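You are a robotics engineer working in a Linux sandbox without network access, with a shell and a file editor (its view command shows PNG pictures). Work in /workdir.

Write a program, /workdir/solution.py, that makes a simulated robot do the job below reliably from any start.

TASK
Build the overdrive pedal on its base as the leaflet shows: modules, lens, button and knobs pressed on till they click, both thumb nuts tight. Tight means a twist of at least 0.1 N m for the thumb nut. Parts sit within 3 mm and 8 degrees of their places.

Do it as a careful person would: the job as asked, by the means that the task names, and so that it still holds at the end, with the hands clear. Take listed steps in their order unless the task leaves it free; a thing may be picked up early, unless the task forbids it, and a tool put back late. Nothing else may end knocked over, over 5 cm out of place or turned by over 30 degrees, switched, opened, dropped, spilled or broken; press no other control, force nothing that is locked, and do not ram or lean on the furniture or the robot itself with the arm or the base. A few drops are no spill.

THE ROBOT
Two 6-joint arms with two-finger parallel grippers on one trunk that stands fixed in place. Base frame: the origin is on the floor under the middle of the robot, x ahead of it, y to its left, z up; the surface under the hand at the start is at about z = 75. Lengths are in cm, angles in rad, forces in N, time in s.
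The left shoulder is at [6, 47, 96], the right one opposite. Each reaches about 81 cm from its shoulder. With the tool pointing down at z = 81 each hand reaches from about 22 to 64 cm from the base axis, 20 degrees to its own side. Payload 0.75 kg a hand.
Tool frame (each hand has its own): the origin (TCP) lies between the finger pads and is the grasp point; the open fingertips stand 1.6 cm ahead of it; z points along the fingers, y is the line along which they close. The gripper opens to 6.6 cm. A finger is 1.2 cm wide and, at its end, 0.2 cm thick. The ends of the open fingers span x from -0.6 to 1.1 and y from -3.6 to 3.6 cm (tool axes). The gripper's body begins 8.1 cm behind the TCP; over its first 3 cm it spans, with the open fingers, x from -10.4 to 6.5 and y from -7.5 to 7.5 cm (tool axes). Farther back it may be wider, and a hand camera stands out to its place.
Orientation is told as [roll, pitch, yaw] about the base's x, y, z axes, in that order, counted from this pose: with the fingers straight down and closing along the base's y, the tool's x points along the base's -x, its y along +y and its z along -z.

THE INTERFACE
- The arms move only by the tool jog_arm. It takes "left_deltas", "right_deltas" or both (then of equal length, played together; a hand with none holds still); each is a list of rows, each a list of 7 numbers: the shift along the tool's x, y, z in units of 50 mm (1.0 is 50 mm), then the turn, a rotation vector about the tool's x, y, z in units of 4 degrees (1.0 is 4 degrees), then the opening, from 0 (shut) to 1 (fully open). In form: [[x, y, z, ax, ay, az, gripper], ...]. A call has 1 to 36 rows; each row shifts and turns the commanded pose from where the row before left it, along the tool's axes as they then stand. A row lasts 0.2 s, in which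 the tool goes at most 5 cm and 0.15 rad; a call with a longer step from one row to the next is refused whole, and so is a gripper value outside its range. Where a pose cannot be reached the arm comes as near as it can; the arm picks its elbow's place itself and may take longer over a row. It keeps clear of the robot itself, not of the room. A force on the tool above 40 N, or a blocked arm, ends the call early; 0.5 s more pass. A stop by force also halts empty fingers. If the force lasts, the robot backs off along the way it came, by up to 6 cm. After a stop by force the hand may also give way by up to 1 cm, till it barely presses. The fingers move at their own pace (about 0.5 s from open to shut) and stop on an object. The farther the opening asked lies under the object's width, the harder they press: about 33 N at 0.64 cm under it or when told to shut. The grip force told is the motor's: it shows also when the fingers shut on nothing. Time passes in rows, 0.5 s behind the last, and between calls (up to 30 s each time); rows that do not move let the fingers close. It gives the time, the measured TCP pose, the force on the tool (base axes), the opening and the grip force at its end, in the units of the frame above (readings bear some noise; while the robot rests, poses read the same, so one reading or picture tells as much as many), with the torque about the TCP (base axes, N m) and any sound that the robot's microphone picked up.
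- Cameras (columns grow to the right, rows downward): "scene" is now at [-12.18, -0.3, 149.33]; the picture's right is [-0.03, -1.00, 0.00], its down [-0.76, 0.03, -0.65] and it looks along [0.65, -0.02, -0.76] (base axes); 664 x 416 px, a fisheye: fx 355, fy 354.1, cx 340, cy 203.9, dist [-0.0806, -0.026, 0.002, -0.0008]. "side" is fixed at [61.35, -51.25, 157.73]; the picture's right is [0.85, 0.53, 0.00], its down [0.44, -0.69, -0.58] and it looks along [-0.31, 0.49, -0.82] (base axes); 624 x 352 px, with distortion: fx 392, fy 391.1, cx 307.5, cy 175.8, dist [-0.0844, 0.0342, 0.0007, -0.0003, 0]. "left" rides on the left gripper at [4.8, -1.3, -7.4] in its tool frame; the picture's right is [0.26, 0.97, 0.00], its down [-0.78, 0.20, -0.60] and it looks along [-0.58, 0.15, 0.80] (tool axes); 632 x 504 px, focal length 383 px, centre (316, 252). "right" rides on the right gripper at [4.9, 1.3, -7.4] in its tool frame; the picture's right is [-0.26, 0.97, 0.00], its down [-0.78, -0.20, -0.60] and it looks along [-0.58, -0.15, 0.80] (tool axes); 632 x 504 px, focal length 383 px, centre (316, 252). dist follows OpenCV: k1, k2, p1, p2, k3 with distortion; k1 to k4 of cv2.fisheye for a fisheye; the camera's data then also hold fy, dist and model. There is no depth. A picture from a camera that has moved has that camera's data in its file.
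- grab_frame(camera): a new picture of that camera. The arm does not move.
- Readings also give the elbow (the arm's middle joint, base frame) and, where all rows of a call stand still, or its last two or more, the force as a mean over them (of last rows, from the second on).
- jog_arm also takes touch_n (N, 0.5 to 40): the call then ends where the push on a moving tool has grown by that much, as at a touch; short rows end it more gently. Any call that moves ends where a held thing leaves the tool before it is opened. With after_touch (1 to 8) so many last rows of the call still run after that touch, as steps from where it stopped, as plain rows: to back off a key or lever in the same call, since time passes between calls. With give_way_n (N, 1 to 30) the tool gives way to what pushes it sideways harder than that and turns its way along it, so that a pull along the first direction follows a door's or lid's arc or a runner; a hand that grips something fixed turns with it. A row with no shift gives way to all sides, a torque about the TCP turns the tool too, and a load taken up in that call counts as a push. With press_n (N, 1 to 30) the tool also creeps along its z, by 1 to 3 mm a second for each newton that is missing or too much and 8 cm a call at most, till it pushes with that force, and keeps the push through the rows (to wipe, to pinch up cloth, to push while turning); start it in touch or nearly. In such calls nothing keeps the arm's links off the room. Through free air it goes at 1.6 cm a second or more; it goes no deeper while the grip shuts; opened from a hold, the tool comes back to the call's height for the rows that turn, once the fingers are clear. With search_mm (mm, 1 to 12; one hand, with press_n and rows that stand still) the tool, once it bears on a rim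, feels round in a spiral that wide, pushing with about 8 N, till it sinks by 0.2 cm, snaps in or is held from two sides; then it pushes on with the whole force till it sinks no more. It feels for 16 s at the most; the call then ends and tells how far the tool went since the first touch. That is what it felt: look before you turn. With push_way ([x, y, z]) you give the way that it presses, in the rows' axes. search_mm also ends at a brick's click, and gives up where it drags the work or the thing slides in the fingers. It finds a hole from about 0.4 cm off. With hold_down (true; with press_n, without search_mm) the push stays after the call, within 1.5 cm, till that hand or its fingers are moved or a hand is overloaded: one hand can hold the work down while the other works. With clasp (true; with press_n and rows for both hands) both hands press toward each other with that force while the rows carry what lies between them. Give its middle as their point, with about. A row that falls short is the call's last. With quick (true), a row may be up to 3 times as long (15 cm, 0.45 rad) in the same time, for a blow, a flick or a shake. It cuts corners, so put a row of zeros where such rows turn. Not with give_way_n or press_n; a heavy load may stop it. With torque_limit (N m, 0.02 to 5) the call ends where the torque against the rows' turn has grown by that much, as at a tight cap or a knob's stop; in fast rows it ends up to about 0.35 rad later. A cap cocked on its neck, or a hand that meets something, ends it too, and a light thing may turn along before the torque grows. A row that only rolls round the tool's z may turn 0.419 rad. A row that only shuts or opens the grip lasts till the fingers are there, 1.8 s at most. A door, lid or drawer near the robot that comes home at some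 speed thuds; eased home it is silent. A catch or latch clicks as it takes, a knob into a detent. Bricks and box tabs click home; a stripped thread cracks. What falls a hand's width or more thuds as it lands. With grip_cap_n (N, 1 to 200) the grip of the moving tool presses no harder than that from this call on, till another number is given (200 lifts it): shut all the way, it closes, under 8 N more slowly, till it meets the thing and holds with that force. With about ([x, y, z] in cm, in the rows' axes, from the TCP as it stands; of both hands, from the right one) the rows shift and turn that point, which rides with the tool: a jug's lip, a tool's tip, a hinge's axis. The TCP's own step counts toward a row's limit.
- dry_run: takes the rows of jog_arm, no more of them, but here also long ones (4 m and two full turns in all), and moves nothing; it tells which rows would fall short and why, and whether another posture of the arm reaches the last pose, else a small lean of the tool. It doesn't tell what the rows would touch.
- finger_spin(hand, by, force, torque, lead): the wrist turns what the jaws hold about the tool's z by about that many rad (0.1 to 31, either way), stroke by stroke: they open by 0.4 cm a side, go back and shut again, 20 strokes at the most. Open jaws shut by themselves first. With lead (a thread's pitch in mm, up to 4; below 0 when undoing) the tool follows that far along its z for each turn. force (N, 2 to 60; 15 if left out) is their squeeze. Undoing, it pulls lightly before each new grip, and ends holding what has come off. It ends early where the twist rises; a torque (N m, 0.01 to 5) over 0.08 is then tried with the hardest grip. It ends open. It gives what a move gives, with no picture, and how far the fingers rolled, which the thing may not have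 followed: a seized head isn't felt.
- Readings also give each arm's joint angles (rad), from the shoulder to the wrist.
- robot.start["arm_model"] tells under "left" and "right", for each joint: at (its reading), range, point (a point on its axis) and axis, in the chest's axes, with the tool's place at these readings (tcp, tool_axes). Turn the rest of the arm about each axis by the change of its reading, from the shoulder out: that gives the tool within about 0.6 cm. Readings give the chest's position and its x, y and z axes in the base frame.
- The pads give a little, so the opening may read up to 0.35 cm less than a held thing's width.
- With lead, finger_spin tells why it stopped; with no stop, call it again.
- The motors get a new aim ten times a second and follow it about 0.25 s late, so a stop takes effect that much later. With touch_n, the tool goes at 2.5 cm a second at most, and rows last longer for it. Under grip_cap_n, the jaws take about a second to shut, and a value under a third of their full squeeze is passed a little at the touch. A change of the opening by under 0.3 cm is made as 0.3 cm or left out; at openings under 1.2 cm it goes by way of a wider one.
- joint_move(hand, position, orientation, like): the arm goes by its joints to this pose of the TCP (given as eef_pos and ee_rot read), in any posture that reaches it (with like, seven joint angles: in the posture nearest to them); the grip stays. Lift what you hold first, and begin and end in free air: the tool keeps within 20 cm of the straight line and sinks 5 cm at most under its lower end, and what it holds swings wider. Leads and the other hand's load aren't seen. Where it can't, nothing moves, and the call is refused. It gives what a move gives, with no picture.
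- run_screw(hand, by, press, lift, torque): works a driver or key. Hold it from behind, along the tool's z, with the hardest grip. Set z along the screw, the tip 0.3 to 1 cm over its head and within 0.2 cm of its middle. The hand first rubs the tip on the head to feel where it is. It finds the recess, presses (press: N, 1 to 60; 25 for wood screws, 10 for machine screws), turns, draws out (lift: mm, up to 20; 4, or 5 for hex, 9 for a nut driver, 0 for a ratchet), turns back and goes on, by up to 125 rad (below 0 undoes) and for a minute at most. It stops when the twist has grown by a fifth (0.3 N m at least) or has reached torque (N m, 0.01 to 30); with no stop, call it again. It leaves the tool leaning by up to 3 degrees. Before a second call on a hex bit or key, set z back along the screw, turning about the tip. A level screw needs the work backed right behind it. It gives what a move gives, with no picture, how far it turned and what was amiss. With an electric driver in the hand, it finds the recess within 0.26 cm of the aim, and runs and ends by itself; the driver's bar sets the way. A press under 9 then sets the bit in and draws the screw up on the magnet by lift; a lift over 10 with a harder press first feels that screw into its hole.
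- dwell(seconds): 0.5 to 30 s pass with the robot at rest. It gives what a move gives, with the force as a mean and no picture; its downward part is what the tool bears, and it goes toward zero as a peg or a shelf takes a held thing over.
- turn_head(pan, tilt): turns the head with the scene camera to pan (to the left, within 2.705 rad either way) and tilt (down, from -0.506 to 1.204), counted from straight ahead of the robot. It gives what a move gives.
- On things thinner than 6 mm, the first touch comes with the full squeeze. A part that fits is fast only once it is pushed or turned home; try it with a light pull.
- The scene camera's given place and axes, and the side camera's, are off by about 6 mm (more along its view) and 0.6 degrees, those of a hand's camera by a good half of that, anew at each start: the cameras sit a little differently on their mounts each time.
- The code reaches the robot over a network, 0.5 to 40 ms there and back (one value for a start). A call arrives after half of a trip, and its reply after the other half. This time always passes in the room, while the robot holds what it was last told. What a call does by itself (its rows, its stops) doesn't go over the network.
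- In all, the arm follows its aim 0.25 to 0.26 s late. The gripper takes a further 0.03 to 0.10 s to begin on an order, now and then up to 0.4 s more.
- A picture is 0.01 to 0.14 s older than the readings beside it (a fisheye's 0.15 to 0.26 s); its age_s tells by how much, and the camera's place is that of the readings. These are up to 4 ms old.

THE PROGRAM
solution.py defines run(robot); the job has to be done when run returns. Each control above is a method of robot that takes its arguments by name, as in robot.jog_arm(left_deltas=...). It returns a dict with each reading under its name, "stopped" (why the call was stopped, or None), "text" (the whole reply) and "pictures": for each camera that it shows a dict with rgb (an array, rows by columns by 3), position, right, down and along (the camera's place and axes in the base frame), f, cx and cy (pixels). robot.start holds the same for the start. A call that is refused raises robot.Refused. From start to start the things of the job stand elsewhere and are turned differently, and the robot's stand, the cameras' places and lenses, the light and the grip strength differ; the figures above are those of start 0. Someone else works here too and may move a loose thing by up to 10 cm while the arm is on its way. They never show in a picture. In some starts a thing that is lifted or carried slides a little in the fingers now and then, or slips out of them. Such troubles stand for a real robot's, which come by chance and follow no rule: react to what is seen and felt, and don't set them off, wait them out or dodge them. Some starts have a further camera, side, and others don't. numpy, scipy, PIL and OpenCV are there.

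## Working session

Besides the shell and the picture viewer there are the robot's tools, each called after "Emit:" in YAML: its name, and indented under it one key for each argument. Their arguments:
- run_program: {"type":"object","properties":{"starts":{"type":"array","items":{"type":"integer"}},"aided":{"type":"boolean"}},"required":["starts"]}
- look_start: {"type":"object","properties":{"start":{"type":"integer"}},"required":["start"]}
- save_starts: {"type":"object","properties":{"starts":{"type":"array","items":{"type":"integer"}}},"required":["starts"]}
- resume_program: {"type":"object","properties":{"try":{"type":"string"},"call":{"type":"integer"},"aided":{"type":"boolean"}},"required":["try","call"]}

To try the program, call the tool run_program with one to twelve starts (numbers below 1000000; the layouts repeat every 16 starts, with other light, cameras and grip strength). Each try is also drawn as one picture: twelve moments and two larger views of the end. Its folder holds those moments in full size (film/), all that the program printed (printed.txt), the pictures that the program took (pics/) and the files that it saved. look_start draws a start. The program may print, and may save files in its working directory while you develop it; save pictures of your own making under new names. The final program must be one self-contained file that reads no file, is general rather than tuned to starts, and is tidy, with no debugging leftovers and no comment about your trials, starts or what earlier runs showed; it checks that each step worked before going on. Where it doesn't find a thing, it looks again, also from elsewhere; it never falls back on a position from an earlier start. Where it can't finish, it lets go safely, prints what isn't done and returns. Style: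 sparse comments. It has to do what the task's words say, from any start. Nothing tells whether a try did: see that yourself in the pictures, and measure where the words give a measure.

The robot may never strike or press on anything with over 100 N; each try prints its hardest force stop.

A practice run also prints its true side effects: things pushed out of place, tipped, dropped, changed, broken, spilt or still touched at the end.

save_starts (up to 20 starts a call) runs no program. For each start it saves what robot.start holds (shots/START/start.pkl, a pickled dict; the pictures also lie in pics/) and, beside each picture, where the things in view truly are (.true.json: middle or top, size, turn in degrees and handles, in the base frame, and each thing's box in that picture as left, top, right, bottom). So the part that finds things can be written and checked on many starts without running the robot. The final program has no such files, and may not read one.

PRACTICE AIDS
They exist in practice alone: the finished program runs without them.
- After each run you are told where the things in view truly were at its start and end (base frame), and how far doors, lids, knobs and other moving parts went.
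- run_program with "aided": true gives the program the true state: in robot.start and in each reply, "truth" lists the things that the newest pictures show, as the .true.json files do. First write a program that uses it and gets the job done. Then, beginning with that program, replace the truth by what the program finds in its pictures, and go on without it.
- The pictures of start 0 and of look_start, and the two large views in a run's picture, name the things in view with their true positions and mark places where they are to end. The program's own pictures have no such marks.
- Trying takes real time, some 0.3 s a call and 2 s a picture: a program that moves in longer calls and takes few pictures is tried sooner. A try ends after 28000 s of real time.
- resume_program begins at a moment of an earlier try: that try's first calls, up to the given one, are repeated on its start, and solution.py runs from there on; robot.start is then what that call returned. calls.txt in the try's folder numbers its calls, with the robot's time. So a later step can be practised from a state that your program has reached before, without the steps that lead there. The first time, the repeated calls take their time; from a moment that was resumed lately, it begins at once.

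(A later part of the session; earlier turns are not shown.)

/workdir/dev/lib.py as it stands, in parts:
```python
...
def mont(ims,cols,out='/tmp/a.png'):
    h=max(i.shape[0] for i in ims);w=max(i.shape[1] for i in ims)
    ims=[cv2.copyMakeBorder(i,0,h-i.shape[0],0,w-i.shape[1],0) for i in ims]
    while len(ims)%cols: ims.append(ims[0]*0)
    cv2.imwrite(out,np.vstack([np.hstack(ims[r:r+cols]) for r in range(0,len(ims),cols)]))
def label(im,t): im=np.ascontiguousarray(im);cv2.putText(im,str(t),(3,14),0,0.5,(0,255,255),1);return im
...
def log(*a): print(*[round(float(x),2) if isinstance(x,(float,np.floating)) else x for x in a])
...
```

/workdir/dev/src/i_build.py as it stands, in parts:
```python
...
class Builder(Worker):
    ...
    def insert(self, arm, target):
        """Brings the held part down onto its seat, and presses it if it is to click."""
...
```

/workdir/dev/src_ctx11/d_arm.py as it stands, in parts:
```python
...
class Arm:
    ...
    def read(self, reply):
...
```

Emit:
run_program:
  starts: [103,104,105,106,107,108,109,110,111,112]
  aided: true

```text
start 103: the program ran to its end; ended at 961 s after 399 calls; force stops 0; side effects: none; picture: runs/045_start103/film.png
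truly, at the start (base frame, cm): block battery middle [37.8, -16.1, 76.7], turned 0.0 degrees; long spacer middle [34.6, 36.6, 76.8], turned 103.0 degrees; long spacer middle [46.0, 38.8, 76.8], turned -111.0 degrees; pedal circuit board middle [52.0, 15.0, 78.8], turned -90.0 degrees; short spacer middle [36.1, 28.7, 76.7], turned 149.0 degrees; short spacer middle [43.2, 31.8, 76.7], turned 41.0 degrees; pedal cover middle [44.3, 46.9, 78.2], turned 164.0 degrees; tone module middle [53.8, -6.0, 76.6], turned -82.0 degrees; tone module middle [42.6, -12.6, 76.5], turned -68.0 degrees; tone module middle [47.4, -8.4, 76.5], turned 114.0 degrees; thumb nut middle [42.6, -3.2, 76.5], turned 24.0 degrees; thumb nut middle [52.4, -8.8, 76.5], turned -90.0 degrees; lamp lens middle [42.9, 1.1, 76.4], turned 128.0 degrees; foot button middle [49.2, -21.0, 76.5], turned 20.0 degrees; pedal knob middle [51.3, -1.8, 76.8], turned -19.0 degrees; pedal knob middle [42.4, -7.7, 76.8], turned -50.0 degrees
truly, at the end (base frame, cm): block battery middle [42.8, 14.9, 77.2], turned -91.0 degrees; long spacer middle [42.7, 24.4, 77.3], turned 100.0 degrees; long spacer middle [42.7, 5.5, 77.3], turned -142.0 degrees; pedal circuit board middle [42.8, 14.9, 80.2], turned -90.0 degrees; short spacer middle [36.1, 28.7, 76.7], turned 149.0 degrees; short spacer middle [43.2, 31.8, 76.7], turned 41.0 degrees; pedal cover middle [44.3, 46.9, 78.2], turned 164.0 degrees; tone module middle [53.8, -6.0, 76.6], turned -82.0 degrees; tone module middle [42.6, -12.6, 76.5], turned -69.0 degrees; tone module middle [47.4, -8.4, 76.5], turned 115.0 degrees; thumb nut middle [42.6, -3.2, 76.5], turned 24.0 degrees; thumb nut middle [52.4, -8.8, 76.5], turned -90.0 degrees; lamp lens middle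 [42.9, 1.1, 76.4], turned 128.0 degrees; foot button middle [49.2, -21.0, 76.5], turned 20.0 degrees; pedal knob middle [51.3, -1.8, 76.8], turned -19.0 degrees; pedal knob middle [42.4, -7.7, 76.8], turned -50.0 degrees
Trying again, as the board went missing.
Trying again, as the board went missing.
Trying again, as the board went missing.
Trying again, as the board went missing.
Trying again, as the board went missing.
Trying again, as the board went missing.
Trying again, as the board went missing.
Trying again, as the board went missing.
The pedal is built.
1538 s; cpu 320 MB 293

start 104: the program ran to its end; ended at 441 s after 247 calls; force stops 0; side effects: none; picture: runs/045_start104/film.png
truly, at the start (base frame, cm): block battery middle [36.3, -21.5, 76.7], turned -62.0 degrees; long spacer middle [36.7, 13.3, 76.8], turned 103.0 degrees; long spacer middle [50.3, 28.8, 76.8], turned -82.0 degrees; pedal circuit board middle [52.0, 0.0, 78.8], turned -90.0 degrees; short spacer middle [35.0, 10.4, 76.7], turned 47.0 degrees; short spacer middle [47.8, 9.9, 76.7], turned 84.0 degrees; pedal cover middle [40.2, 29.4, 78.2], turned -64.0 degrees; tone module middle [46.6, -14.0, 76.5], turned -42.0 degrees; tone module middle [51.1, -29.0, 76.5], turned 7.0 degrees; tone module middle [53.4, -13.9, 76.5], turned -115.0 degrees; thumb nut middle [42.4, -16.0, 76.5], turned -90.0 degrees; thumb nut middle [43.7, -26.6, 76.5], turned 20.0 degrees; lamp lens middle [53.8, -31.0, 76.4], turned -90.0 degrees; foot button middle [42.7, -40.8, 76.5], turned -36.0 degrees; pedal knob middle [45.6, -32.4, 76.8], turned -87.0 degrees; pedal knob middle [47.7, -21.4, 76.8], turned -90.0 degrees
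truly, at the end (base frame, cm): block battery middle [42.6, -0.1, 77.2], turned -89.0 degrees; long spacer middle [42.7, 9.4, 77.3], turned 102.0 degrees; long spacer middle [42.6, -9.5, 77.3], turned -97.0 degrees; pedal circuit board middle [47.7, 0.6, 77.3], turned -92.0 degrees; short spacer middle [35.0, 10.4, 76.7], turned 47.0 degrees; short spacer middle [47.8, 9.9, 76.7], turned 84.0 degrees; pedal cover middle [40.2, 29.4, 78.2], turned -64.0 degrees; tone module middle [46.6, -14.1, 76.5], turned -42.0 degrees; tone module middle [51.1, -29.0, 76.5], turned 7.0 degrees; tone module middle [53.4, -13.9, 76.5], turned -116.0 degrees; thumb nut middle [42.4, -16.0, 76.5], turned -90.0 degrees; thumb nut middle [43.7, -26.6, 76.5], turned 20.0 degrees; lamp lens middle [53.8, -31.0, 76.4], turned -90.0 degrees; foot button middle [42.7, -40.8, 76.5], turned -36.0 degrees; pedal knob middle [45.6, -32.4, 76.8], turned -87.0 degrees; pedal knob middle [47.7, -21.4, 76.8], turned -90.0 degrees
Trying again, as the board went missing.
Trying again, as the board lies on its back.
Trying again, as the board lies on its back.
Trying again, as the board lies on its back.
Trying again, as the board lies on its back.
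Trying again, as the board lies on its back.
Trying again, as the board lies on its back.
Trying again, as the board lies on its back.
Trying again, as the board lies on its back.
Trying again, as the board lies on its back.
Trying again, as the board lies on its back.
Stopped: the board lies on its back. Not done: board.
914 s; cpu 119 MB 289

start 105: the program ran to its end; ended at 1319 s after 538 calls; force stops 0; side effects: none; picture: runs/045_start105/film.png
truly, at the start (base frame, cm): block battery middle [38.4, -16.1, 76.7], turned 83.0 degrees; long spacer middle [35.5, 41.8, 76.8], turned 108.0 degrees; long spacer middle [45.8, 28.9, 76.8], turned 158.0 degrees; pedal circuit board middle [52.0, 15.0, 78.8], turned -90.0 degrees; short spacer middle [30.8, 10.6, 75.8], turned 166.0 degrees; short spacer middle [40.7, 44.2, 76.7], turned -94.0 degrees; pedal cover middle [53.6, 45.4, 78.2], turned -91.0 degrees; tone module middle [53.1, -5.2, 76.5], turned -67.0 degrees; tone module middle [45.7, -17.4, 76.5], turned 85.0 degrees; tone module middle [53.8, -1.0, 76.6], turned -87.0 degrees; thumb nut middle [49.9, -15.3, 76.5], turned 24.0 degrees; thumb nut middle [42.7, -9.7, 76.5], turned -54.0 degrees; lamp lens middle [45.4, -13.8, 76.4], turned 10.0 degrees; foot button middle [50.8, -25.6, 76.5], turned -156.0 degrees; pedal knob middle [47.7, -1.0, 76.8], turned -90.0 degrees; pedal knob middle [42.8, -2.3, 76.8], turned -134.0 degrees
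truly, at the end (base frame, cm): block battery middle [42.6, 15.1, 77.2], turned -90.0 degrees; long spacer middle [42.6, 5.5, 77.3], turned 63.0 degrees; long spacer middle [42.6, 24.5, 77.3], turned 144.0 degrees; pedal circuit board middle [45.5, 15.4, 79.3], turned -90.0 degrees; short spacer middle [30.8, 10.6, 75.8], turned 166.0 degrees; short spacer middle [40.7, 44.2, 76.7], turned -94.0 degrees; pedal cover middle [53.6, 45.4, 78.2], turned -91.0 degrees; tone module middle [53.1, -5.2, 76.5], turned -68.0 degrees; tone module middle [45.7, -17.4, 76.5], turned 86.0 degrees; tone module middle [53.8, -1.0, 76.6], turned -87.0 degrees; thumb nut middle [49.9, -15.3, 76.5], turned 24.0 degrees; thumb nut middle [42.7, -9.7, 76.5], turned -54.0 degrees; lamp lens middle [45.4, -13.8, 76.4], turned 10.0 degrees; foot button middle [50.8, -25.6, 76.5], turned -156.0 degrees; pedal knob middle [47.7, -1.0, 76.8], turned -90.0 degrees; pedal knob middle [42.8, -2.3, 76.8], turned -134.0 degrees
Trying again, as the board went missing.
Trying again, as the board went missing.
Trying again, as the board went missing.
Trying again, as the board went missing.
Trying again, as the board went missing.
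Trying again, as the board went missing.
Trying again, as the board went missing.
Trying again, as the board went missing.
Trying again, as the board went missing.
Trying again, as the board went missing.
Trying again, as the board went missing.
Stopped: the board went missing. Not done: board.
1850 s; cpu 433 MB 295

start 106: the program ran to its end; ended at 571 s after 323 calls; force stops 0; side effects: none; picture: runs/045_start106/film.png
truly, at the start (base frame, cm): block battery middle [35.5, -8.9, 76.7], turned 108.0 degrees; long spacer middle [36.6, 1.3, 76.8], turned -67.0 degrees; long spacer middle [46.6, 15.2, 76.8], turned 0.0 degrees; pedal circuit board middle [52.0, 0.0, 78.8], turned -90.0 degrees; short spacer middle [34.1, 20.3, 76.7], turned 66.0 degrees; short spacer middle [45.5, 27.0, 76.7], turned -134.0 degrees; pedal cover middle [51.8, 25.5, 78.2], turned -90.0 degrees; tone module middle [43.4, -25.5, 76.5], turned -78.0 degrees; tone module middle [47.8, -12.7, 76.5], turned 89.0 degrees; tone module middle [50.3, -30.6, 76.5], turned -109.0 degrees; thumb nut middle [44.1, -13.3, 76.5], turned -79.0 degrees; thumb nut middle [50.1, -27.3, 76.5], turned -86.0 degrees; lamp lens middle [45.3, -20.3, 76.4], turned 77.0 degrees; foot button middle [44.8, -41.1, 76.5], turned 34.0 degrees; pedal knob middle [47.7, -16.0, 76.8], turned -90.0 degrees; pedal knob middle [53.3, -18.5, 76.8], turned 104.0 degrees
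truly, at the end (base frame, cm): block battery middle [42.6, 0.0, 77.2], turned -92.0 degrees; long spacer middle [42.7, -9.5, 77.3], turned -110.0 degrees; long spacer middle [42.6, 9.6, 77.3], turned -47.0 degrees; pedal circuit board middle [42.6, 0.0, 80.2], turned -90.0 degrees; short spacer middle [34.1, 20.3, 76.7], turned 66.0 degrees; short spacer middle [45.5, 27.0, 76.7], turned -134.0 degrees; pedal cover middle [51.8, 25.5, 78.2], turned -90.0 degrees; tone module middle [43.4, -25.5, 76.5], turned -79.0 degrees; tone module middle [47.8, -12.7, 76.5], turned 90.0 degrees; tone module middle [50.3, -30.6, 76.5], turned -110.0 degrees; thumb nut middle [44.1, -13.3, 76.5], turned -79.0 degrees; thumb nut middle [50.1, -27.3, 76.5], turned -86.0 degrees; lamp lens middle [45.3, -20.3, 76.4], turned 77.0 degrees; foot button middle [44.8, -41.1, 76.5], turned 34.0 degrees; pedal knob middle [47.7, -16.0, 76.8], turned -90.0 degrees; pedal knob middle [53.3, -18.5, 76.8], turned 104.0 degrees
Trying again, as the board went missing.
The pedal is built.
1038 s; cpu 140 MB 284

start 107: the program ran to its end; ended at 474 s after 261 calls; force stops 0; side effects: none; picture: runs/045_start107/film.png
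truly, at the start (base frame, cm): block battery middle [37.7, -22.1, 76.7], turned -93.0 degrees; long spacer middle [37.1, 29.1, 76.8], turned -86.0 degrees; long spacer middle [45.9, 33.6, 76.8], turned -29.0 degrees; pedal circuit board middle [52.0, 0.0, 78.8], turned -90.0 degrees; short spacer middle [25.7, -4.6, 75.8], turned 7.0 degrees; short spacer middle [40.6, 24.5, 76.7], turned -34.0 degrees; pedal cover middle [51.8, 25.5, 78.2], turned -90.0 degrees; tone module middle [53.8, -21.0, 76.6], turned -82.0 degrees; tone module middle [52.0, -32.3, 76.5], turned 55.0 degrees; tone module middle [53.8, -16.0, 76.6], turned -87.0 degrees; thumb nut middle [53.6, -12.9, 76.5], turned -92.0 degrees; thumb nut middle [52.7, -27.7, 76.5], turned 124.0 degrees; lamp lens middle [42.4, -15.0, 76.4], turned 150.0 degrees; foot button middle [44.4, -34.1, 76.5], turned -157.0 degrees; pedal knob middle [47.7, -16.0, 76.8], turned -90.0 degrees; pedal knob middle [42.1, -19.6, 76.8], turned -58.0 degrees
truly, at the end (base frame, cm): block battery middle [42.7, -0.1, 77.2], turned -90.0 degrees; long spacer middle [42.7, 9.4, 77.3], turned -101.0 degrees; long spacer middle [42.6, -9.5, 77.3], turned -104.0 degrees; pedal circuit board middle [47.5, 0.2, 77.3], turned -91.0 degrees; short spacer middle [25.7, -4.6, 75.8], turned 7.0 degrees; short spacer middle [40.6, 24.5, 76.7], turned -34.0 degrees; pedal cover middle [51.8, 25.5, 78.2], turned -90.0 degrees; tone module middle [53.8, -21.0, 76.6], turned -82.0 degrees; tone module middle [52.0, -32.3, 76.5], turned 56.0 degrees; tone module middle [53.8, -16.0, 76.6], turned -87.0 degrees; thumb nut middle [53.6, -12.9, 76.5], turned -92.0 degrees; thumb nut middle [52.7, -27.7, 76.5], turned 124.0 degrees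; lamp lens middle [42.4, -15.0, 76.4], turned 150.0 degrees; foot button middle [44.4, -34.1, 76.5], turned -157.0 degrees; pedal knob middle [47.7, -16.0, 76.8], turned -90.0 degrees; pedal knob middle [42.1, -19.6, 76.8], turned -58.0 degrees
Trying again, as the board went missing.
Trying again, as the board lies on its back.
Trying again, as the board lies on its back.
Trying again, as the board lies on its back.
Trying again, as the board lies on its back.
Trying again, as the board lies on its back.
Trying again, as the board lies on its back.
Trying again, as the board lies on its back.
Trying again, as the board lies on its back.
Trying again, as the board lies on its back.
Trying again, as the board lies on its back.
Stopped: the board lies on its back. Not done: board.
936 s; cpu 121 MB 263

start 108: the program ran to its end; ended at 515 s after 299 calls; force stops 0; side effects: none; picture: runs/045_start108/film.png
truly, at the start (base frame, cm): block battery middle [43.5, -21.3, 76.7], turned -165.0 degrees; long spacer middle [39.7, 32.8, 76.8], turned -4.0 degrees; long spacer middle [46.3, 34.0, 76.8], turned -52.0 degrees; pedal circuit board middle [57.0, 10.0, 78.8], turned -90.0 degrees; short spacer middle [36.7, 8.9, 75.6], turned -133.0 degrees; short spacer middle [49.1, 35.2, 76.7], turned 170.0 degrees; pedal cover middle [55.8, 34.4, 78.2], turned -98.0 degrees; tone module middle [56.9, -11.2, 76.5], turned -137.0 degrees; tone module middle [56.9, -17.9, 76.5], turned -69.0 degrees; tone module middle [58.8, -6.0, 76.6], turned -87.0 degrees; thumb nut middle [50.6, -7.6, 76.5], turned 178.0 degrees; thumb nut middle [47.4, -11.0, 76.5], turned -90.0 degrees; lamp lens middle [54.1, -4.0, 76.4], turned 98.0 degrees; foot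 button middle [54.0, -29.1, 76.5], turned -160.0 degrees; pedal knob middle [52.8, -15.2, 76.8], turned 180.0 degrees; pedal knob middle [49.2, -20.9, 76.8], turned 25.0 degrees
truly, at the end (base frame, cm): block battery middle [47.6, 10.0, 77.2], turned -90.0 degrees; long spacer middle [47.7, 19.5, 77.3], turned -67.0 degrees; pedal circuit board middle [47.6, 10.1, 80.2], turned -90.0 degrees; short spacer middle [36.7, 8.9, 75.6], turned -133.0 degrees; short spacer middle [49.1, 35.2, 76.7], turned 170.0 degrees; pedal cover middle [55.8, 34.4, 78.2], turned -98.0 degrees; tone module middle [56.9, -11.2, 76.5], turned -139.0 degrees; tone module middle [56.9, -17.9, 76.5], turned -71.0 degrees; tone module middle [58.8, -6.0, 76.6], turned -87.0 degrees; thumb nut middle [50.6, -7.6, 76.5], turned 178.0 degrees; thumb nut middle [47.4, -11.0, 76.5], turned -90.0 degrees; lamp lens middle [54.1, -4.0, 76.4], turned 98.0 degrees; foot button middle [54.0, -29.1, 76.5], turned -160.0 degrees; pedal knob middle [52.8, -15.2, 76.8], turned 180.0 degrees; pedal knob middle [49.2, -20.9, 76.8], turned 25.0 degrees; pedal knob middle [48.2, -14.7, 76.8], turned 46.0 degrees
Trying again, as the board went missing.
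The pedal is built.
1012 s; cpu 128 MB 294

start 109: the program ran to its end; ended at 445 s after 253 calls; force stops 0; side effects: none; picture: runs/045_start109/film.png
truly, at the start (base frame, cm): block battery middle [39.3, -17.5, 76.7], turned -77.0 degrees; long spacer middle [34.1, 14.5, 76.8], turned 149.0 degrees; long spacer middle [46.8, 34.1, 76.8], turned -89.0 degrees; pedal circuit board middle [52.0, 10.0, 78.8], turned -90.0 degrees; short spacer middle [33.8, 25.5, 76.7], turned -98.0 degrees; short spacer middle [50.2, 25.4, 76.7], turned 109.0 degrees; pedal cover middle [44.0, 42.6, 78.2], turned 160.0 degrees; tone module middle [52.4, -12.4, 76.5], turned 144.0 degrees; tone module middle [50.0, -20.1, 76.5], turned 177.0 degrees; tone module middle [53.4, -7.6, 76.5], turned -100.0 degrees; thumb nut middle [44.0, -20.9, 76.5], turned -132.0 degrees; thumb nut middle [44.0, -9.2, 76.5], turned -82.0 degrees; lamp lens middle [53.8, -21.0, 76.4], turned -90.0 degrees; foot button middle [47.7, -26.7, 76.5], turned -77.0 degrees; pedal knob middle [45.8, -5.4, 76.8], turned 6.0 degrees; pedal knob middle [47.7, -11.4, 76.8], turned -90.0 degrees
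truly, at the end (base frame, cm): block battery middle [42.6, 10.1, 77.2], turned -90.0 degrees; long spacer middle [42.6, 19.6, 77.3], turned 163.0 degrees; long spacer middle [42.6, 0.5, 77.3], turned -105.0 degrees; pedal circuit board middle [47.2, 10.7, 77.3], turned -95.0 degrees; short spacer middle [33.8, 25.5, 76.7], turned -98.0 degrees; short spacer middle [50.2, 25.4, 76.7], turned 109.0 degrees; pedal cover middle [44.0, 42.6, 78.2], turned 160.0 degrees; tone module middle [52.4, -12.4, 76.5], turned 145.0 degrees; tone module middle [50.0, -20.1, 76.5], turned 177.0 degrees; tone module middle [53.4, -7.6, 76.5], turned -101.0 degrees; thumb nut middle [44.0, -20.9, 76.5], turned -132.0 degrees; thumb nut middle [44.0, -9.2, 76.5], turned -82.0 degrees; lamp lens middle [53.8, -21.0, 76.4], turned -90.0 degrees; foot button middle [47.7, -26.7, 76.5], turned -77.0 degrees; pedal knob middle [45.8, -5.4, 76.8], turned 6.0 degrees; pedal knob middle [47.7, -11.4, 76.8], turned -90.0 degrees
Trying again, as the board went missing.
Trying again, as the board lies on its back.
Trying again, as the board lies on its back.
Trying again, as the board lies on its back.
Trying again, as the board lies on its back.
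Trying again, as the board lies on its back.
Trying again, as the board lies on its back.
Trying again, as the board lies on its back.
Trying again, as the board lies on its back.
Trying again, as the board lies on its back.
Trying again, as the board lies on its back.
Stopped: the board lies on its back. Not done: board.
926 s; cpu 130 MB 275

start 110: the program ran to its end; ended at 631 s after 362 calls; force stops 0; side effects: none; picture: runs/045_start110/film.png
truly, at the start (base frame, cm): block battery middle [35.5, -15.9, 76.7], turned 49.0 degrees; long spacer middle [31.9, 15.6, 75.6], turned 70.0 degrees; long spacer middle [41.2, 17.4, 76.8], turned -123.0 degrees; pedal circuit board middle [52.0, 0.0, 78.8], turned -90.0 degrees; short spacer middle [35.1, 21.5, 76.7], turned 142.0 degrees; short spacer middle [49.6, 18.7, 76.7], turned -45.0 degrees; pedal cover middle [45.7, 33.0, 78.2], turned 159.0 degrees; tone module middle [42.9, -21.2, 76.5], turned -19.0 degrees; tone module middle [43.1, -25.7, 76.5], turned 102.0 degrees; tone module middle [47.0, -32.3, 76.5], turned -163.0 degrees; thumb nut middle [42.4, -16.0, 76.5], turned -90.0 degrees; thumb nut middle [48.9, -14.1, 76.5], turned 44.0 degrees; lamp lens middle [50.1, -30.4, 76.4], turned 22.0 degrees; foot button middle [52.8, -37.8, 76.5], turned 48.0 degrees; pedal knob middle [53.0, -25.8, 76.8], turned 48.0 degrees; pedal knob middle [49.8, -21.7, 76.8], turned -178.0 degrees
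truly, at the end (base frame, cm): block battery middle [42.7, 0.0, 77.2], turned -90.0 degrees; long spacer middle [42.6, -9.5, 77.3], turned 26.0 degrees; long spacer middle [42.7, 9.4, 77.3], turned -168.0 degrees; pedal circuit board middle [42.6, -0.1, 80.2], turned -90.0 degrees; short spacer middle [35.1, 21.5, 76.7], turned 142.0 degrees; short spacer middle [49.6, 18.7, 76.7], turned -45.0 degrees; pedal cover middle [45.7, 33.0, 78.2], turned 159.0 degrees; tone module middle [42.9, -21.2, 76.5], turned -19.0 degrees; tone module middle [43.1, -25.7, 76.5], turned 103.0 degrees; tone module middle [47.0, -32.3, 76.5], turned -163.0 degrees; thumb nut middle [42.4, -16.0, 76.5], turned -90.0 degrees; thumb nut middle [48.9, -14.1, 76.5], turned 44.0 degrees; lamp lens middle [50.1, -30.4, 76.4], turned 22.0 degrees; foot button middle [52.8, -37.8, 76.5], turned 48.0 degrees; pedal knob middle [53.0, -25.8, 76.8], turned 48.0 degrees; pedal knob middle [49.8, -21.7, 76.8], turned -178.0 degrees
Trying again, as the long spacer went missing.
Trying again, as the board went missing.
The pedal is built.
992 s; cpu 138 MB 294

start 111: the program ran to its end; ended at 1382 s after 562 calls; force stops 0; side effects: none; picture: runs/045_start111/film.png
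truly, at the start (base frame, cm): block battery middle [41.0, -20.7, 76.7], turned 46.0 degrees; long spacer middle [29.1, 35.1, 75.9], turned 39.0 degrees; long spacer middle [49.9, 29.2, 76.8], turned 144.0 degrees; pedal circuit board middle [52.0, 15.0, 78.8], turned -90.0 degrees; short spacer middle [37.2, 17.9, 76.7], turned 105.0 degrees; short spacer middle [41.9, 38.2, 76.7], turned 134.0 degrees; pedal cover middle [50.9, 44.7, 78.2], turned -81.0 degrees; tone module middle [52.6, -7.8, 76.5], turned -62.0 degrees; tone module middle [53.8, -11.0, 76.6], turned -96.0 degrees; tone module middle [53.8, -1.0, 76.6], turned -87.0 degrees; thumb nut middle [46.4, -6.2, 76.5], turned 55.0 degrees; thumb nut middle [47.1, -2.5, 76.5], turned -119.0 degrees; lamp lens middle [50.9, -14.1, 76.4], turned 79.0 degrees; foot button middle [47.9, -20.9, 76.5], turned 163.0 degrees; pedal knob middle [43.0, -0.2, 76.8], turned 179.0 degrees; pedal knob middle [42.5, -10.7, 76.8], turned 90.0 degrees
truly, at the end (base frame, cm): block battery middle [42.6, 15.1, 77.2], turned -90.0 degrees; long spacer middle [42.6, 5.5, 77.3], turned 27.0 degrees; long spacer middle [42.6, 24.5, 77.3], turned 128.0 degrees; pedal circuit board middle [45.5, 15.4, 79.2], turned -90.0 degrees; short spacer middle [37.2, 17.9, 76.7], turned 105.0 degrees; short spacer middle [41.9, 38.2, 76.7], turned 134.0 degrees; pedal cover middle [50.9, 44.7, 78.2], turned -81.0 degrees; tone module middle [52.6, -7.8, 76.5], turned -64.0 degrees; tone module middle [53.8, -11.0, 76.6], turned -96.0 degrees; tone module middle [53.8, -1.0, 76.6], turned -87.0 degrees; thumb nut middle [46.4, -6.2, 76.5], turned 55.0 degrees; thumb nut middle [47.1, -2.5, 76.5], turned -119.0 degrees; lamp lens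 middle [50.9, -14.1, 76.4], turned 78.0 degrees; foot button middle [47.9, -20.9, 76.5], turned 163.0 degrees; pedal knob middle [43.0, -0.2, 76.8], turned 179.0 degrees; pedal knob middle [42.5, -10.7, 76.8], turned 90.0 degrees
Trying again, as the board went missing.
Trying again, as the board went missing.
Trying again, as the board went missing.
Trying again, as the board went missing.
Trying again, as the board went missing.
Trying again, as the board went missing.
Trying again, as the board went missing.
Trying again, as the board went missing.
Trying again, as the board went missing.
Trying again, as the board went missing.
Trying again, as the board went missing.
Stopped: the board went missing. Not done: board.
1951 s; cpu 462 MB 297

start 112: the program ran to its end; ended at 477 s after 279 calls; force stops 0; side effects: none; picture: runs/045_start112/film.png
truly, at the start (base frame, cm): block battery middle [35.0, -25.1, 76.7], turned -85.0 degrees; long spacer middle [34.1, 17.0, 76.8], turned 104.0 degrees; long spacer middle [40.4, 36.5, 76.8], turned 125.0 degrees; pedal circuit board middle [52.0, 5.0, 78.8], turned -90.0 degrees; short spacer middle [37.0, 15.4, 76.7], turned -59.0 degrees; short spacer middle [46.1, 34.3, 76.7], turned -54.0 degrees; pedal cover middle [51.8, 30.5, 78.2], turned -90.0 degrees; tone module middle [53.4, -18.2, 76.5], turned 93.0 degrees; tone module middle [53.8, -21.0, 76.6], turned -96.0 degrees; tone module middle [44.3, -25.2, 76.5], turned 1.0 degrees; thumb nut middle [44.2, -15.0, 76.5], turned -47.0 degrees; thumb nut middle [53.7, -14.7, 76.5], turned 18.0 degrees; lamp lens middle [42.5, -19.2, 76.4], turned -23.0 degrees; foot button middle [44.3, -31.6, 76.5], turned 173.0 degrees; pedal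 knob middle [49.5, -10.4, 76.8], turned 159.0 degrees; pedal knob middle [48.5, -15.8, 76.8], turned 88.0 degrees
truly, at the end (base frame, cm): block battery middle [42.6, 5.1, 77.2], turned -90.0 degrees; long spacer middle [42.6, 14.6, 77.3], turned 104.0 degrees; pedal circuit board middle [42.6, 5.1, 80.2], turned -90.0 degrees; pedal cover middle [51.8, 30.5, 78.2], turned -90.0 degrees; tone module middle [53.4, -18.2, 76.5], turned 94.0 degrees; tone module middle [53.8, -21.0, 76.6], turned -96.0 degrees; tone module middle [44.3, -25.2, 76.5], turned 2.0 degrees; thumb nut middle [44.2, -15.0, 76.5], turned -47.0 degrees; thumb nut middle [53.7, -14.7, 76.5], turned 18.0 degrees; foot button middle [44.3, -31.6, 76.5], turned 173.0 degrees; pedal knob middle [49.5, -10.4, 76.8], turned 159.0 degrees; pedal knob middle [48.5, -15.8, 76.8], turned 88.0 degrees; pedal knob middle [53.5, -24.9, 76.8], turned 104.0 degrees; letter middle [46.8, -50.0, 75.2], turned -178.0 degrees; letter middle [46.8, -50.0, 75.1], turned 180.0 degrees; adding machine total key middle [57.9, -27.9, 78.1], slid to -0.0 (shut 0.0, open 0.3)
truly, parts that move: adding machine zero key slides from 0 (shut) to 3 (open) mm: -0 at the start, -0 to -0 on the way, -0 at the end; adding machine total key slides from 0 (shut) to 3 (open) mm: -0 at the start, -0 to -0 on the way, -0 at the end; label printer print key slides from 0 (shut) to 3 (open) mm: -0 at the start, -0 to -0 on the way, -0 at the end; postal scale tare key slides from 0 (shut) to 3 (open) mm: -0 at the start, -0 to -0 on the way, -0 at the end
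Trying again, as the board went missing.
The pedal is built.
941 s; cpu 119 MB 264
```

```bash
cd /workdir; for s in 103 104 105 106 107 108 109 110 111 112; do echo == $s; sed -n '/INJECT/,$p' runs/045_start$s/log.txt | grep "INJECT\|found\|tip over\|move \|sight\|gripped\|heard" | head -7 | cut -c1-200 | sed 's/  */ /g'; done; cat > /tmp/m.py <<'E'
import sys,re;sys.path.insert(0,'/workdir/dev')
from lib import *
ims=[]
for r in (104,107,109,105,111,103):
    L=open(f'/workdir/runs/045_start{r}/log.txt').read()
    ps=[int(p) for p in re.findall(r'p(\d+)\] found board',L)][1:]
    for p in (ps[0],ps[-1]) if r in (105,103) else ps[-1:]:
        ims.append(label(cv2.resize(cv2.imread(f'/workdir/runs/045_start{r}/im{p-2:04d}.png'),None,fx=.75,fy=.75)[::-1,::-1],f'{r} {p-2}'))
mont(ims,4)
E
python /tmp/m.py
```

```text
== 103
[799 c245 p95] INJECT drop board 2.17 [45.01 15.05 84.88]
[905 c259 p100] found board 0.82 [46.26 14.84 78.35] [-0. -0.8 -0.6] 
[907 c259 p100] tip over left 0.35 124.33 [[ 0.35 0.87 -0.35 49.03]
[978 c272 p105] found board 0.79 [44.08 15.04 78.41] [-0. -0.9 0.5] 
[979 c272 p105] tip over left 0.6 63.07 [[ 1. 0. -0. 44.94]
[1044 c285 p110] found board 0.79 [44.07 15.05 78.38] [-0. -0.9 0.5] 
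[1045 c285 p110] tip over left 0.6 62.86 [[ 1. 0. -0. 44.93]
== 104
[797 c232 p95] INJECT drop board 2.24 [44.79 -0.75 84.46]
[895 c246 p100] found board 0.79 [46.1 0.08 78.36] [ 0. -0.8 -0.6] 
[895 c246 p100] tip over left -0.27 124.78 [[-0. 1. 0. 48.48]
[896 c246 p100] tip over left -0.27 124.78 [[-0. 1. 0. 48.48]
[896 c246 p100] tip over left -0.27 124.78 [[-0. 1. 0. 48.48]
[896 c246 p100] tip over left -0.27 124.78 [[-0. 1. 0. 48.48]
[896 c246 p100] tip over left -0.27 124.78 [[-0. 1. 0. 48.48]
== 105
[763 c239 p93] INJECT drop board 0.72 [44.2 14.87 85.08]
[880 c253 p98] found board 0.83 [46.84 14.98 78.37] [-0. -0.8 -0.6] 
[885 c253 p98] tip over left 0.35 124.36 [[ 0.35 0.87 -0.35 49.66]
[959 c265 p103] found board 0.78 [44.55 15.15 78.49] [-0. -0.9 0.4] 
[960 c265 p103] tip over left 0.6 66.49 [[ 1. 0. -0. 45.53]
[1053 c296 p117] found board 0.78 [44.54 15.16 78.47] [-0. -0.9 0.4] 
[1054 c296 p117] tip over left 0.6 66.72 [[ 1. 0. -0. 45.53]
== 106
[818 c266 p111] INJECT drop board 3.2 [46.03 -0.72 84.76]
[903 c280 p116] found board 0.85 [46.59 -0.47 76.32] [ 0. -0.3 1. ] 
[903 c280 p116] move board right final 1.62 (47.3,-1.0) yaw 37 pitch 11 st 57.6 -> (42.8,-1.0) yaw 44 pitch 23 st 51.5 w 0.6 open 1.8 hold [0.86 0.28 2.93] ('T', [46.9, 0.1, 78.3], -94.0, 15)
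[923 c282 p117] sight board 0.83 [ 0.02 -1.5 0.19 -0.05 -0.11 -0.01] 0.05
[925 c284 p118] sight board 0.76 [ 0.51 0.46 0.28 0.12 -0.02 -0.04] 0.15
[930 c288 p118] gripped 0.45 0.6 33.1 [ 0.45 0.07 -0.44 0.11 -0.23 -0.16]
== 107
[789 c245 p102] INJECT drop board 1.82 [44.53 0.01 84.77]
[912 c260 p107] found board 0.83 [46.1 0.2 78.4] [-0. -0.8 -0.6] 
[912 c260 p107] tip over left -0.25 124.22 [[-0. 1. 0. 48.54]
[913 c260 p107] tip over left -0.25 124.22 [[-0. 1. 0. 48.54]
[913 c260 p107] tip over left -0.25 124.22 [[-0. 1. 0. 48.54]
[914 c260 p107] tip over left -0.25 124.22 [[-0. 1. 0. 48.54]
[914 c260 p107] tip over left -0.25 124.22 [[-0. 1. 0. 48.54]
== 108
[771 c243 p95] INJECT drop board 3.55 [51.07 10.03 84.83]
[901 c257 p100] found board 0.92 [51.09 9.99 76.38] [-0. -0.3 1. ] 
[902 c257 p100] move board left final 1.31 (51.8,9.6) yaw -16 pitch 8 st 56.3 -> (47.5,9.5) yaw -15 pitch 23 st 49.3 w 0.6 open 1.8 hold [1.22 0.39 2.78] ('T', [51.8, 10.1, 78.3], -92.0, 15)
[920 c259 p101] sight board 0.95 [-0.28 0.72 0. -0.23 0.06 0.02] 0.15
[922 c261 p102] sight board 0.92 [-0.06 0.33 -0.08 0.1 -0. 0. ] 0.15
[929 c267 p102] gripped 0.5 0.6 33.3 [-1.22 0.92 -1.12 0.17 0.25 -0.06]
== 109
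[762 c238 p93] INJECT drop board 0.56 [43.23 10.05 85.02]
[850 c252 p98] found board 0.85 [45.99 11.03 78.62] [-0. 0.7 -0.7] 
[856 c252 p98] tip over left -0.01 135.61 [[ 0.35 0.87 -0.35 49.04]
[861 c252 p98] tip over left -0.01 135.61 [[ 0.35 0.87 -0.35 49.04]
[866 c252 p98] tip over left -0.01 135.61 [[ 0.35 0.87 -0.35 49.04]
[871 c252 p98] tip over left -0.01 135.61 [[ 0.35 0.87 -0.35 49.04]
[877 c252 p98] tip over left -0.01 135.61 [[ 0.35 0.87 -0.35 49.04]
== 110
[963 c347 p143] INJECT drop board 0.46 [43.14 -0.21 84.86]
[986 c361 p148] found board 0.89 [42.9 -0.23 78.28] [ 0. -0. 1.] PIN
== 111
[771 c239 p95] INJECT drop board 1.68 [43.97 15.07 84.61]
[881 c253 p100] found board 0.83 [45.85 14.98 78.32] [-0. -0.8 -0.6] 
[887 c253 p100] tip over left 0.35 124.37 [[ 0.35 0.87 -0.35 48.66]
[962 c265 p105] found board 0.78 [43.54 15.12 78.43] [-0. -0.9 0.4] 
[963 c265 p105] tip over left 0.6 66.77 [[ 1. 0. -0. 44.52]
[1091 c318 p130] found board 0.72 [43.53 15.12 78.43] [-0. -0.9 0.4] 
[1092 c318 p130] tip over left 0.6 67.07 [[ 1. 0. -0. 44.53]
== 112
```

View /tmp/a.png

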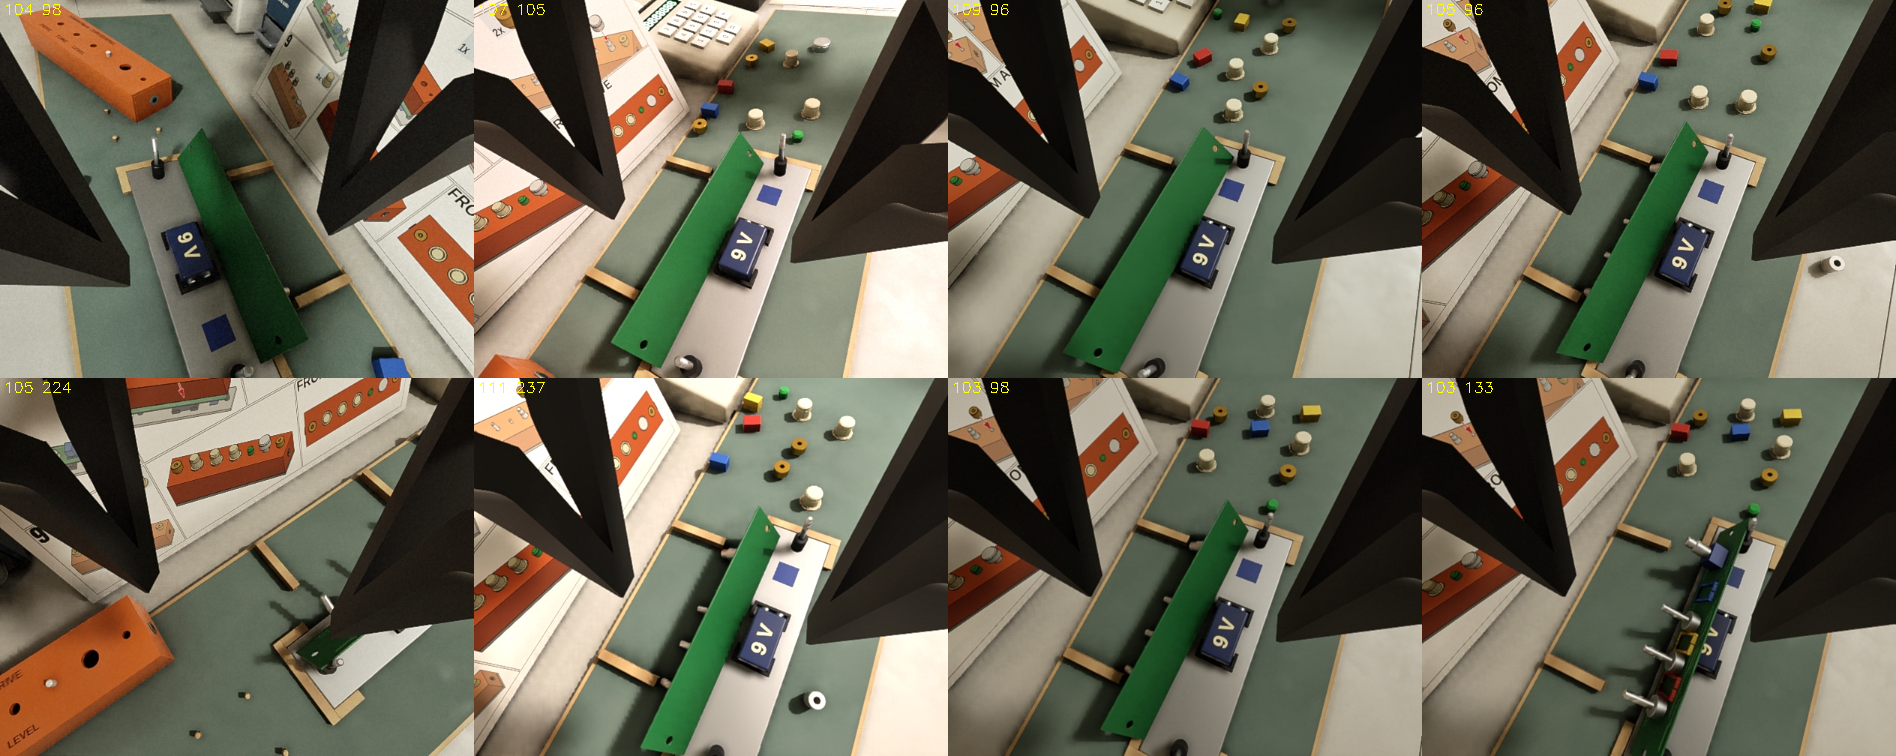

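```bash
cd /workdir; ls; wc -l dev/src/*.py
```

```text
__pycache__
dev
pics
runs
shots
solution.py
start0
t1.py
   230 dev/src/a_geom.py
   188 dev/src/b_parts.py
   305 dev/src/c_vision.py
   289 dev/src/d_arm.py
   341 dev/src/e_bench.py
   247 dev/src/f_find.py
   168 dev/src/g_plan.py
   134 dev/src/h_work.py
   410 dev/src/i_build.py
  2312 total
## Context 8
036: 19,24,28 ok; 20 (spacer against mat edge), 22 (route margin), 23 (bad first anchor) fixed. New lazy-DP planner (first_move), table stages, run()/persist() written. dev/off.py (ck(run,n) offline), dev/t_lay.py seed jitter layouts.. (kinematic dry run), dev/t_acq.py.
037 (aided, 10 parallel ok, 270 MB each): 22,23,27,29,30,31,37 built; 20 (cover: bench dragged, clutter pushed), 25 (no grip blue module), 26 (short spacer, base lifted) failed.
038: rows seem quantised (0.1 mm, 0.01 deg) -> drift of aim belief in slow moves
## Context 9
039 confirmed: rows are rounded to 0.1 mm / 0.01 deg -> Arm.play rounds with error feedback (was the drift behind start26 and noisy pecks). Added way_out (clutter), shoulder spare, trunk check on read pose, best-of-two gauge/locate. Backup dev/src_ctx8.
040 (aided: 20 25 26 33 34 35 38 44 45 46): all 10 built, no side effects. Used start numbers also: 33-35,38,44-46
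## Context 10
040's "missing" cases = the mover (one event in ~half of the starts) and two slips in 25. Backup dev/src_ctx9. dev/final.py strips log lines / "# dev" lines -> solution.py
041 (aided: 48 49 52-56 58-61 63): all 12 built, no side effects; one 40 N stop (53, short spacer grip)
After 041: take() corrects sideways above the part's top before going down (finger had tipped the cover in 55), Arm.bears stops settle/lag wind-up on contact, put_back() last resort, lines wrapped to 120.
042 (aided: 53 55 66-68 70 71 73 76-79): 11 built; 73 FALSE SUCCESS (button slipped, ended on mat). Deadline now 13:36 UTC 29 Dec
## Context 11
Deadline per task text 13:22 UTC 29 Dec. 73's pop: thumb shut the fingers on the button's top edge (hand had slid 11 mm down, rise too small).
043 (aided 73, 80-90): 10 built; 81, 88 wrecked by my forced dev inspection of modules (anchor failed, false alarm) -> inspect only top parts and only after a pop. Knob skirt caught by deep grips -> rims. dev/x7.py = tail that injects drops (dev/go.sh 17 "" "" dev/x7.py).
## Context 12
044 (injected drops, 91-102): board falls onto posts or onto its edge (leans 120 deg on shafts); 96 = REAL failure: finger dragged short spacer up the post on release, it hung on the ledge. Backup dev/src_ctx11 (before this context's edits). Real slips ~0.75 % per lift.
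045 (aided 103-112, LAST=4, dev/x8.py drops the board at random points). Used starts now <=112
```

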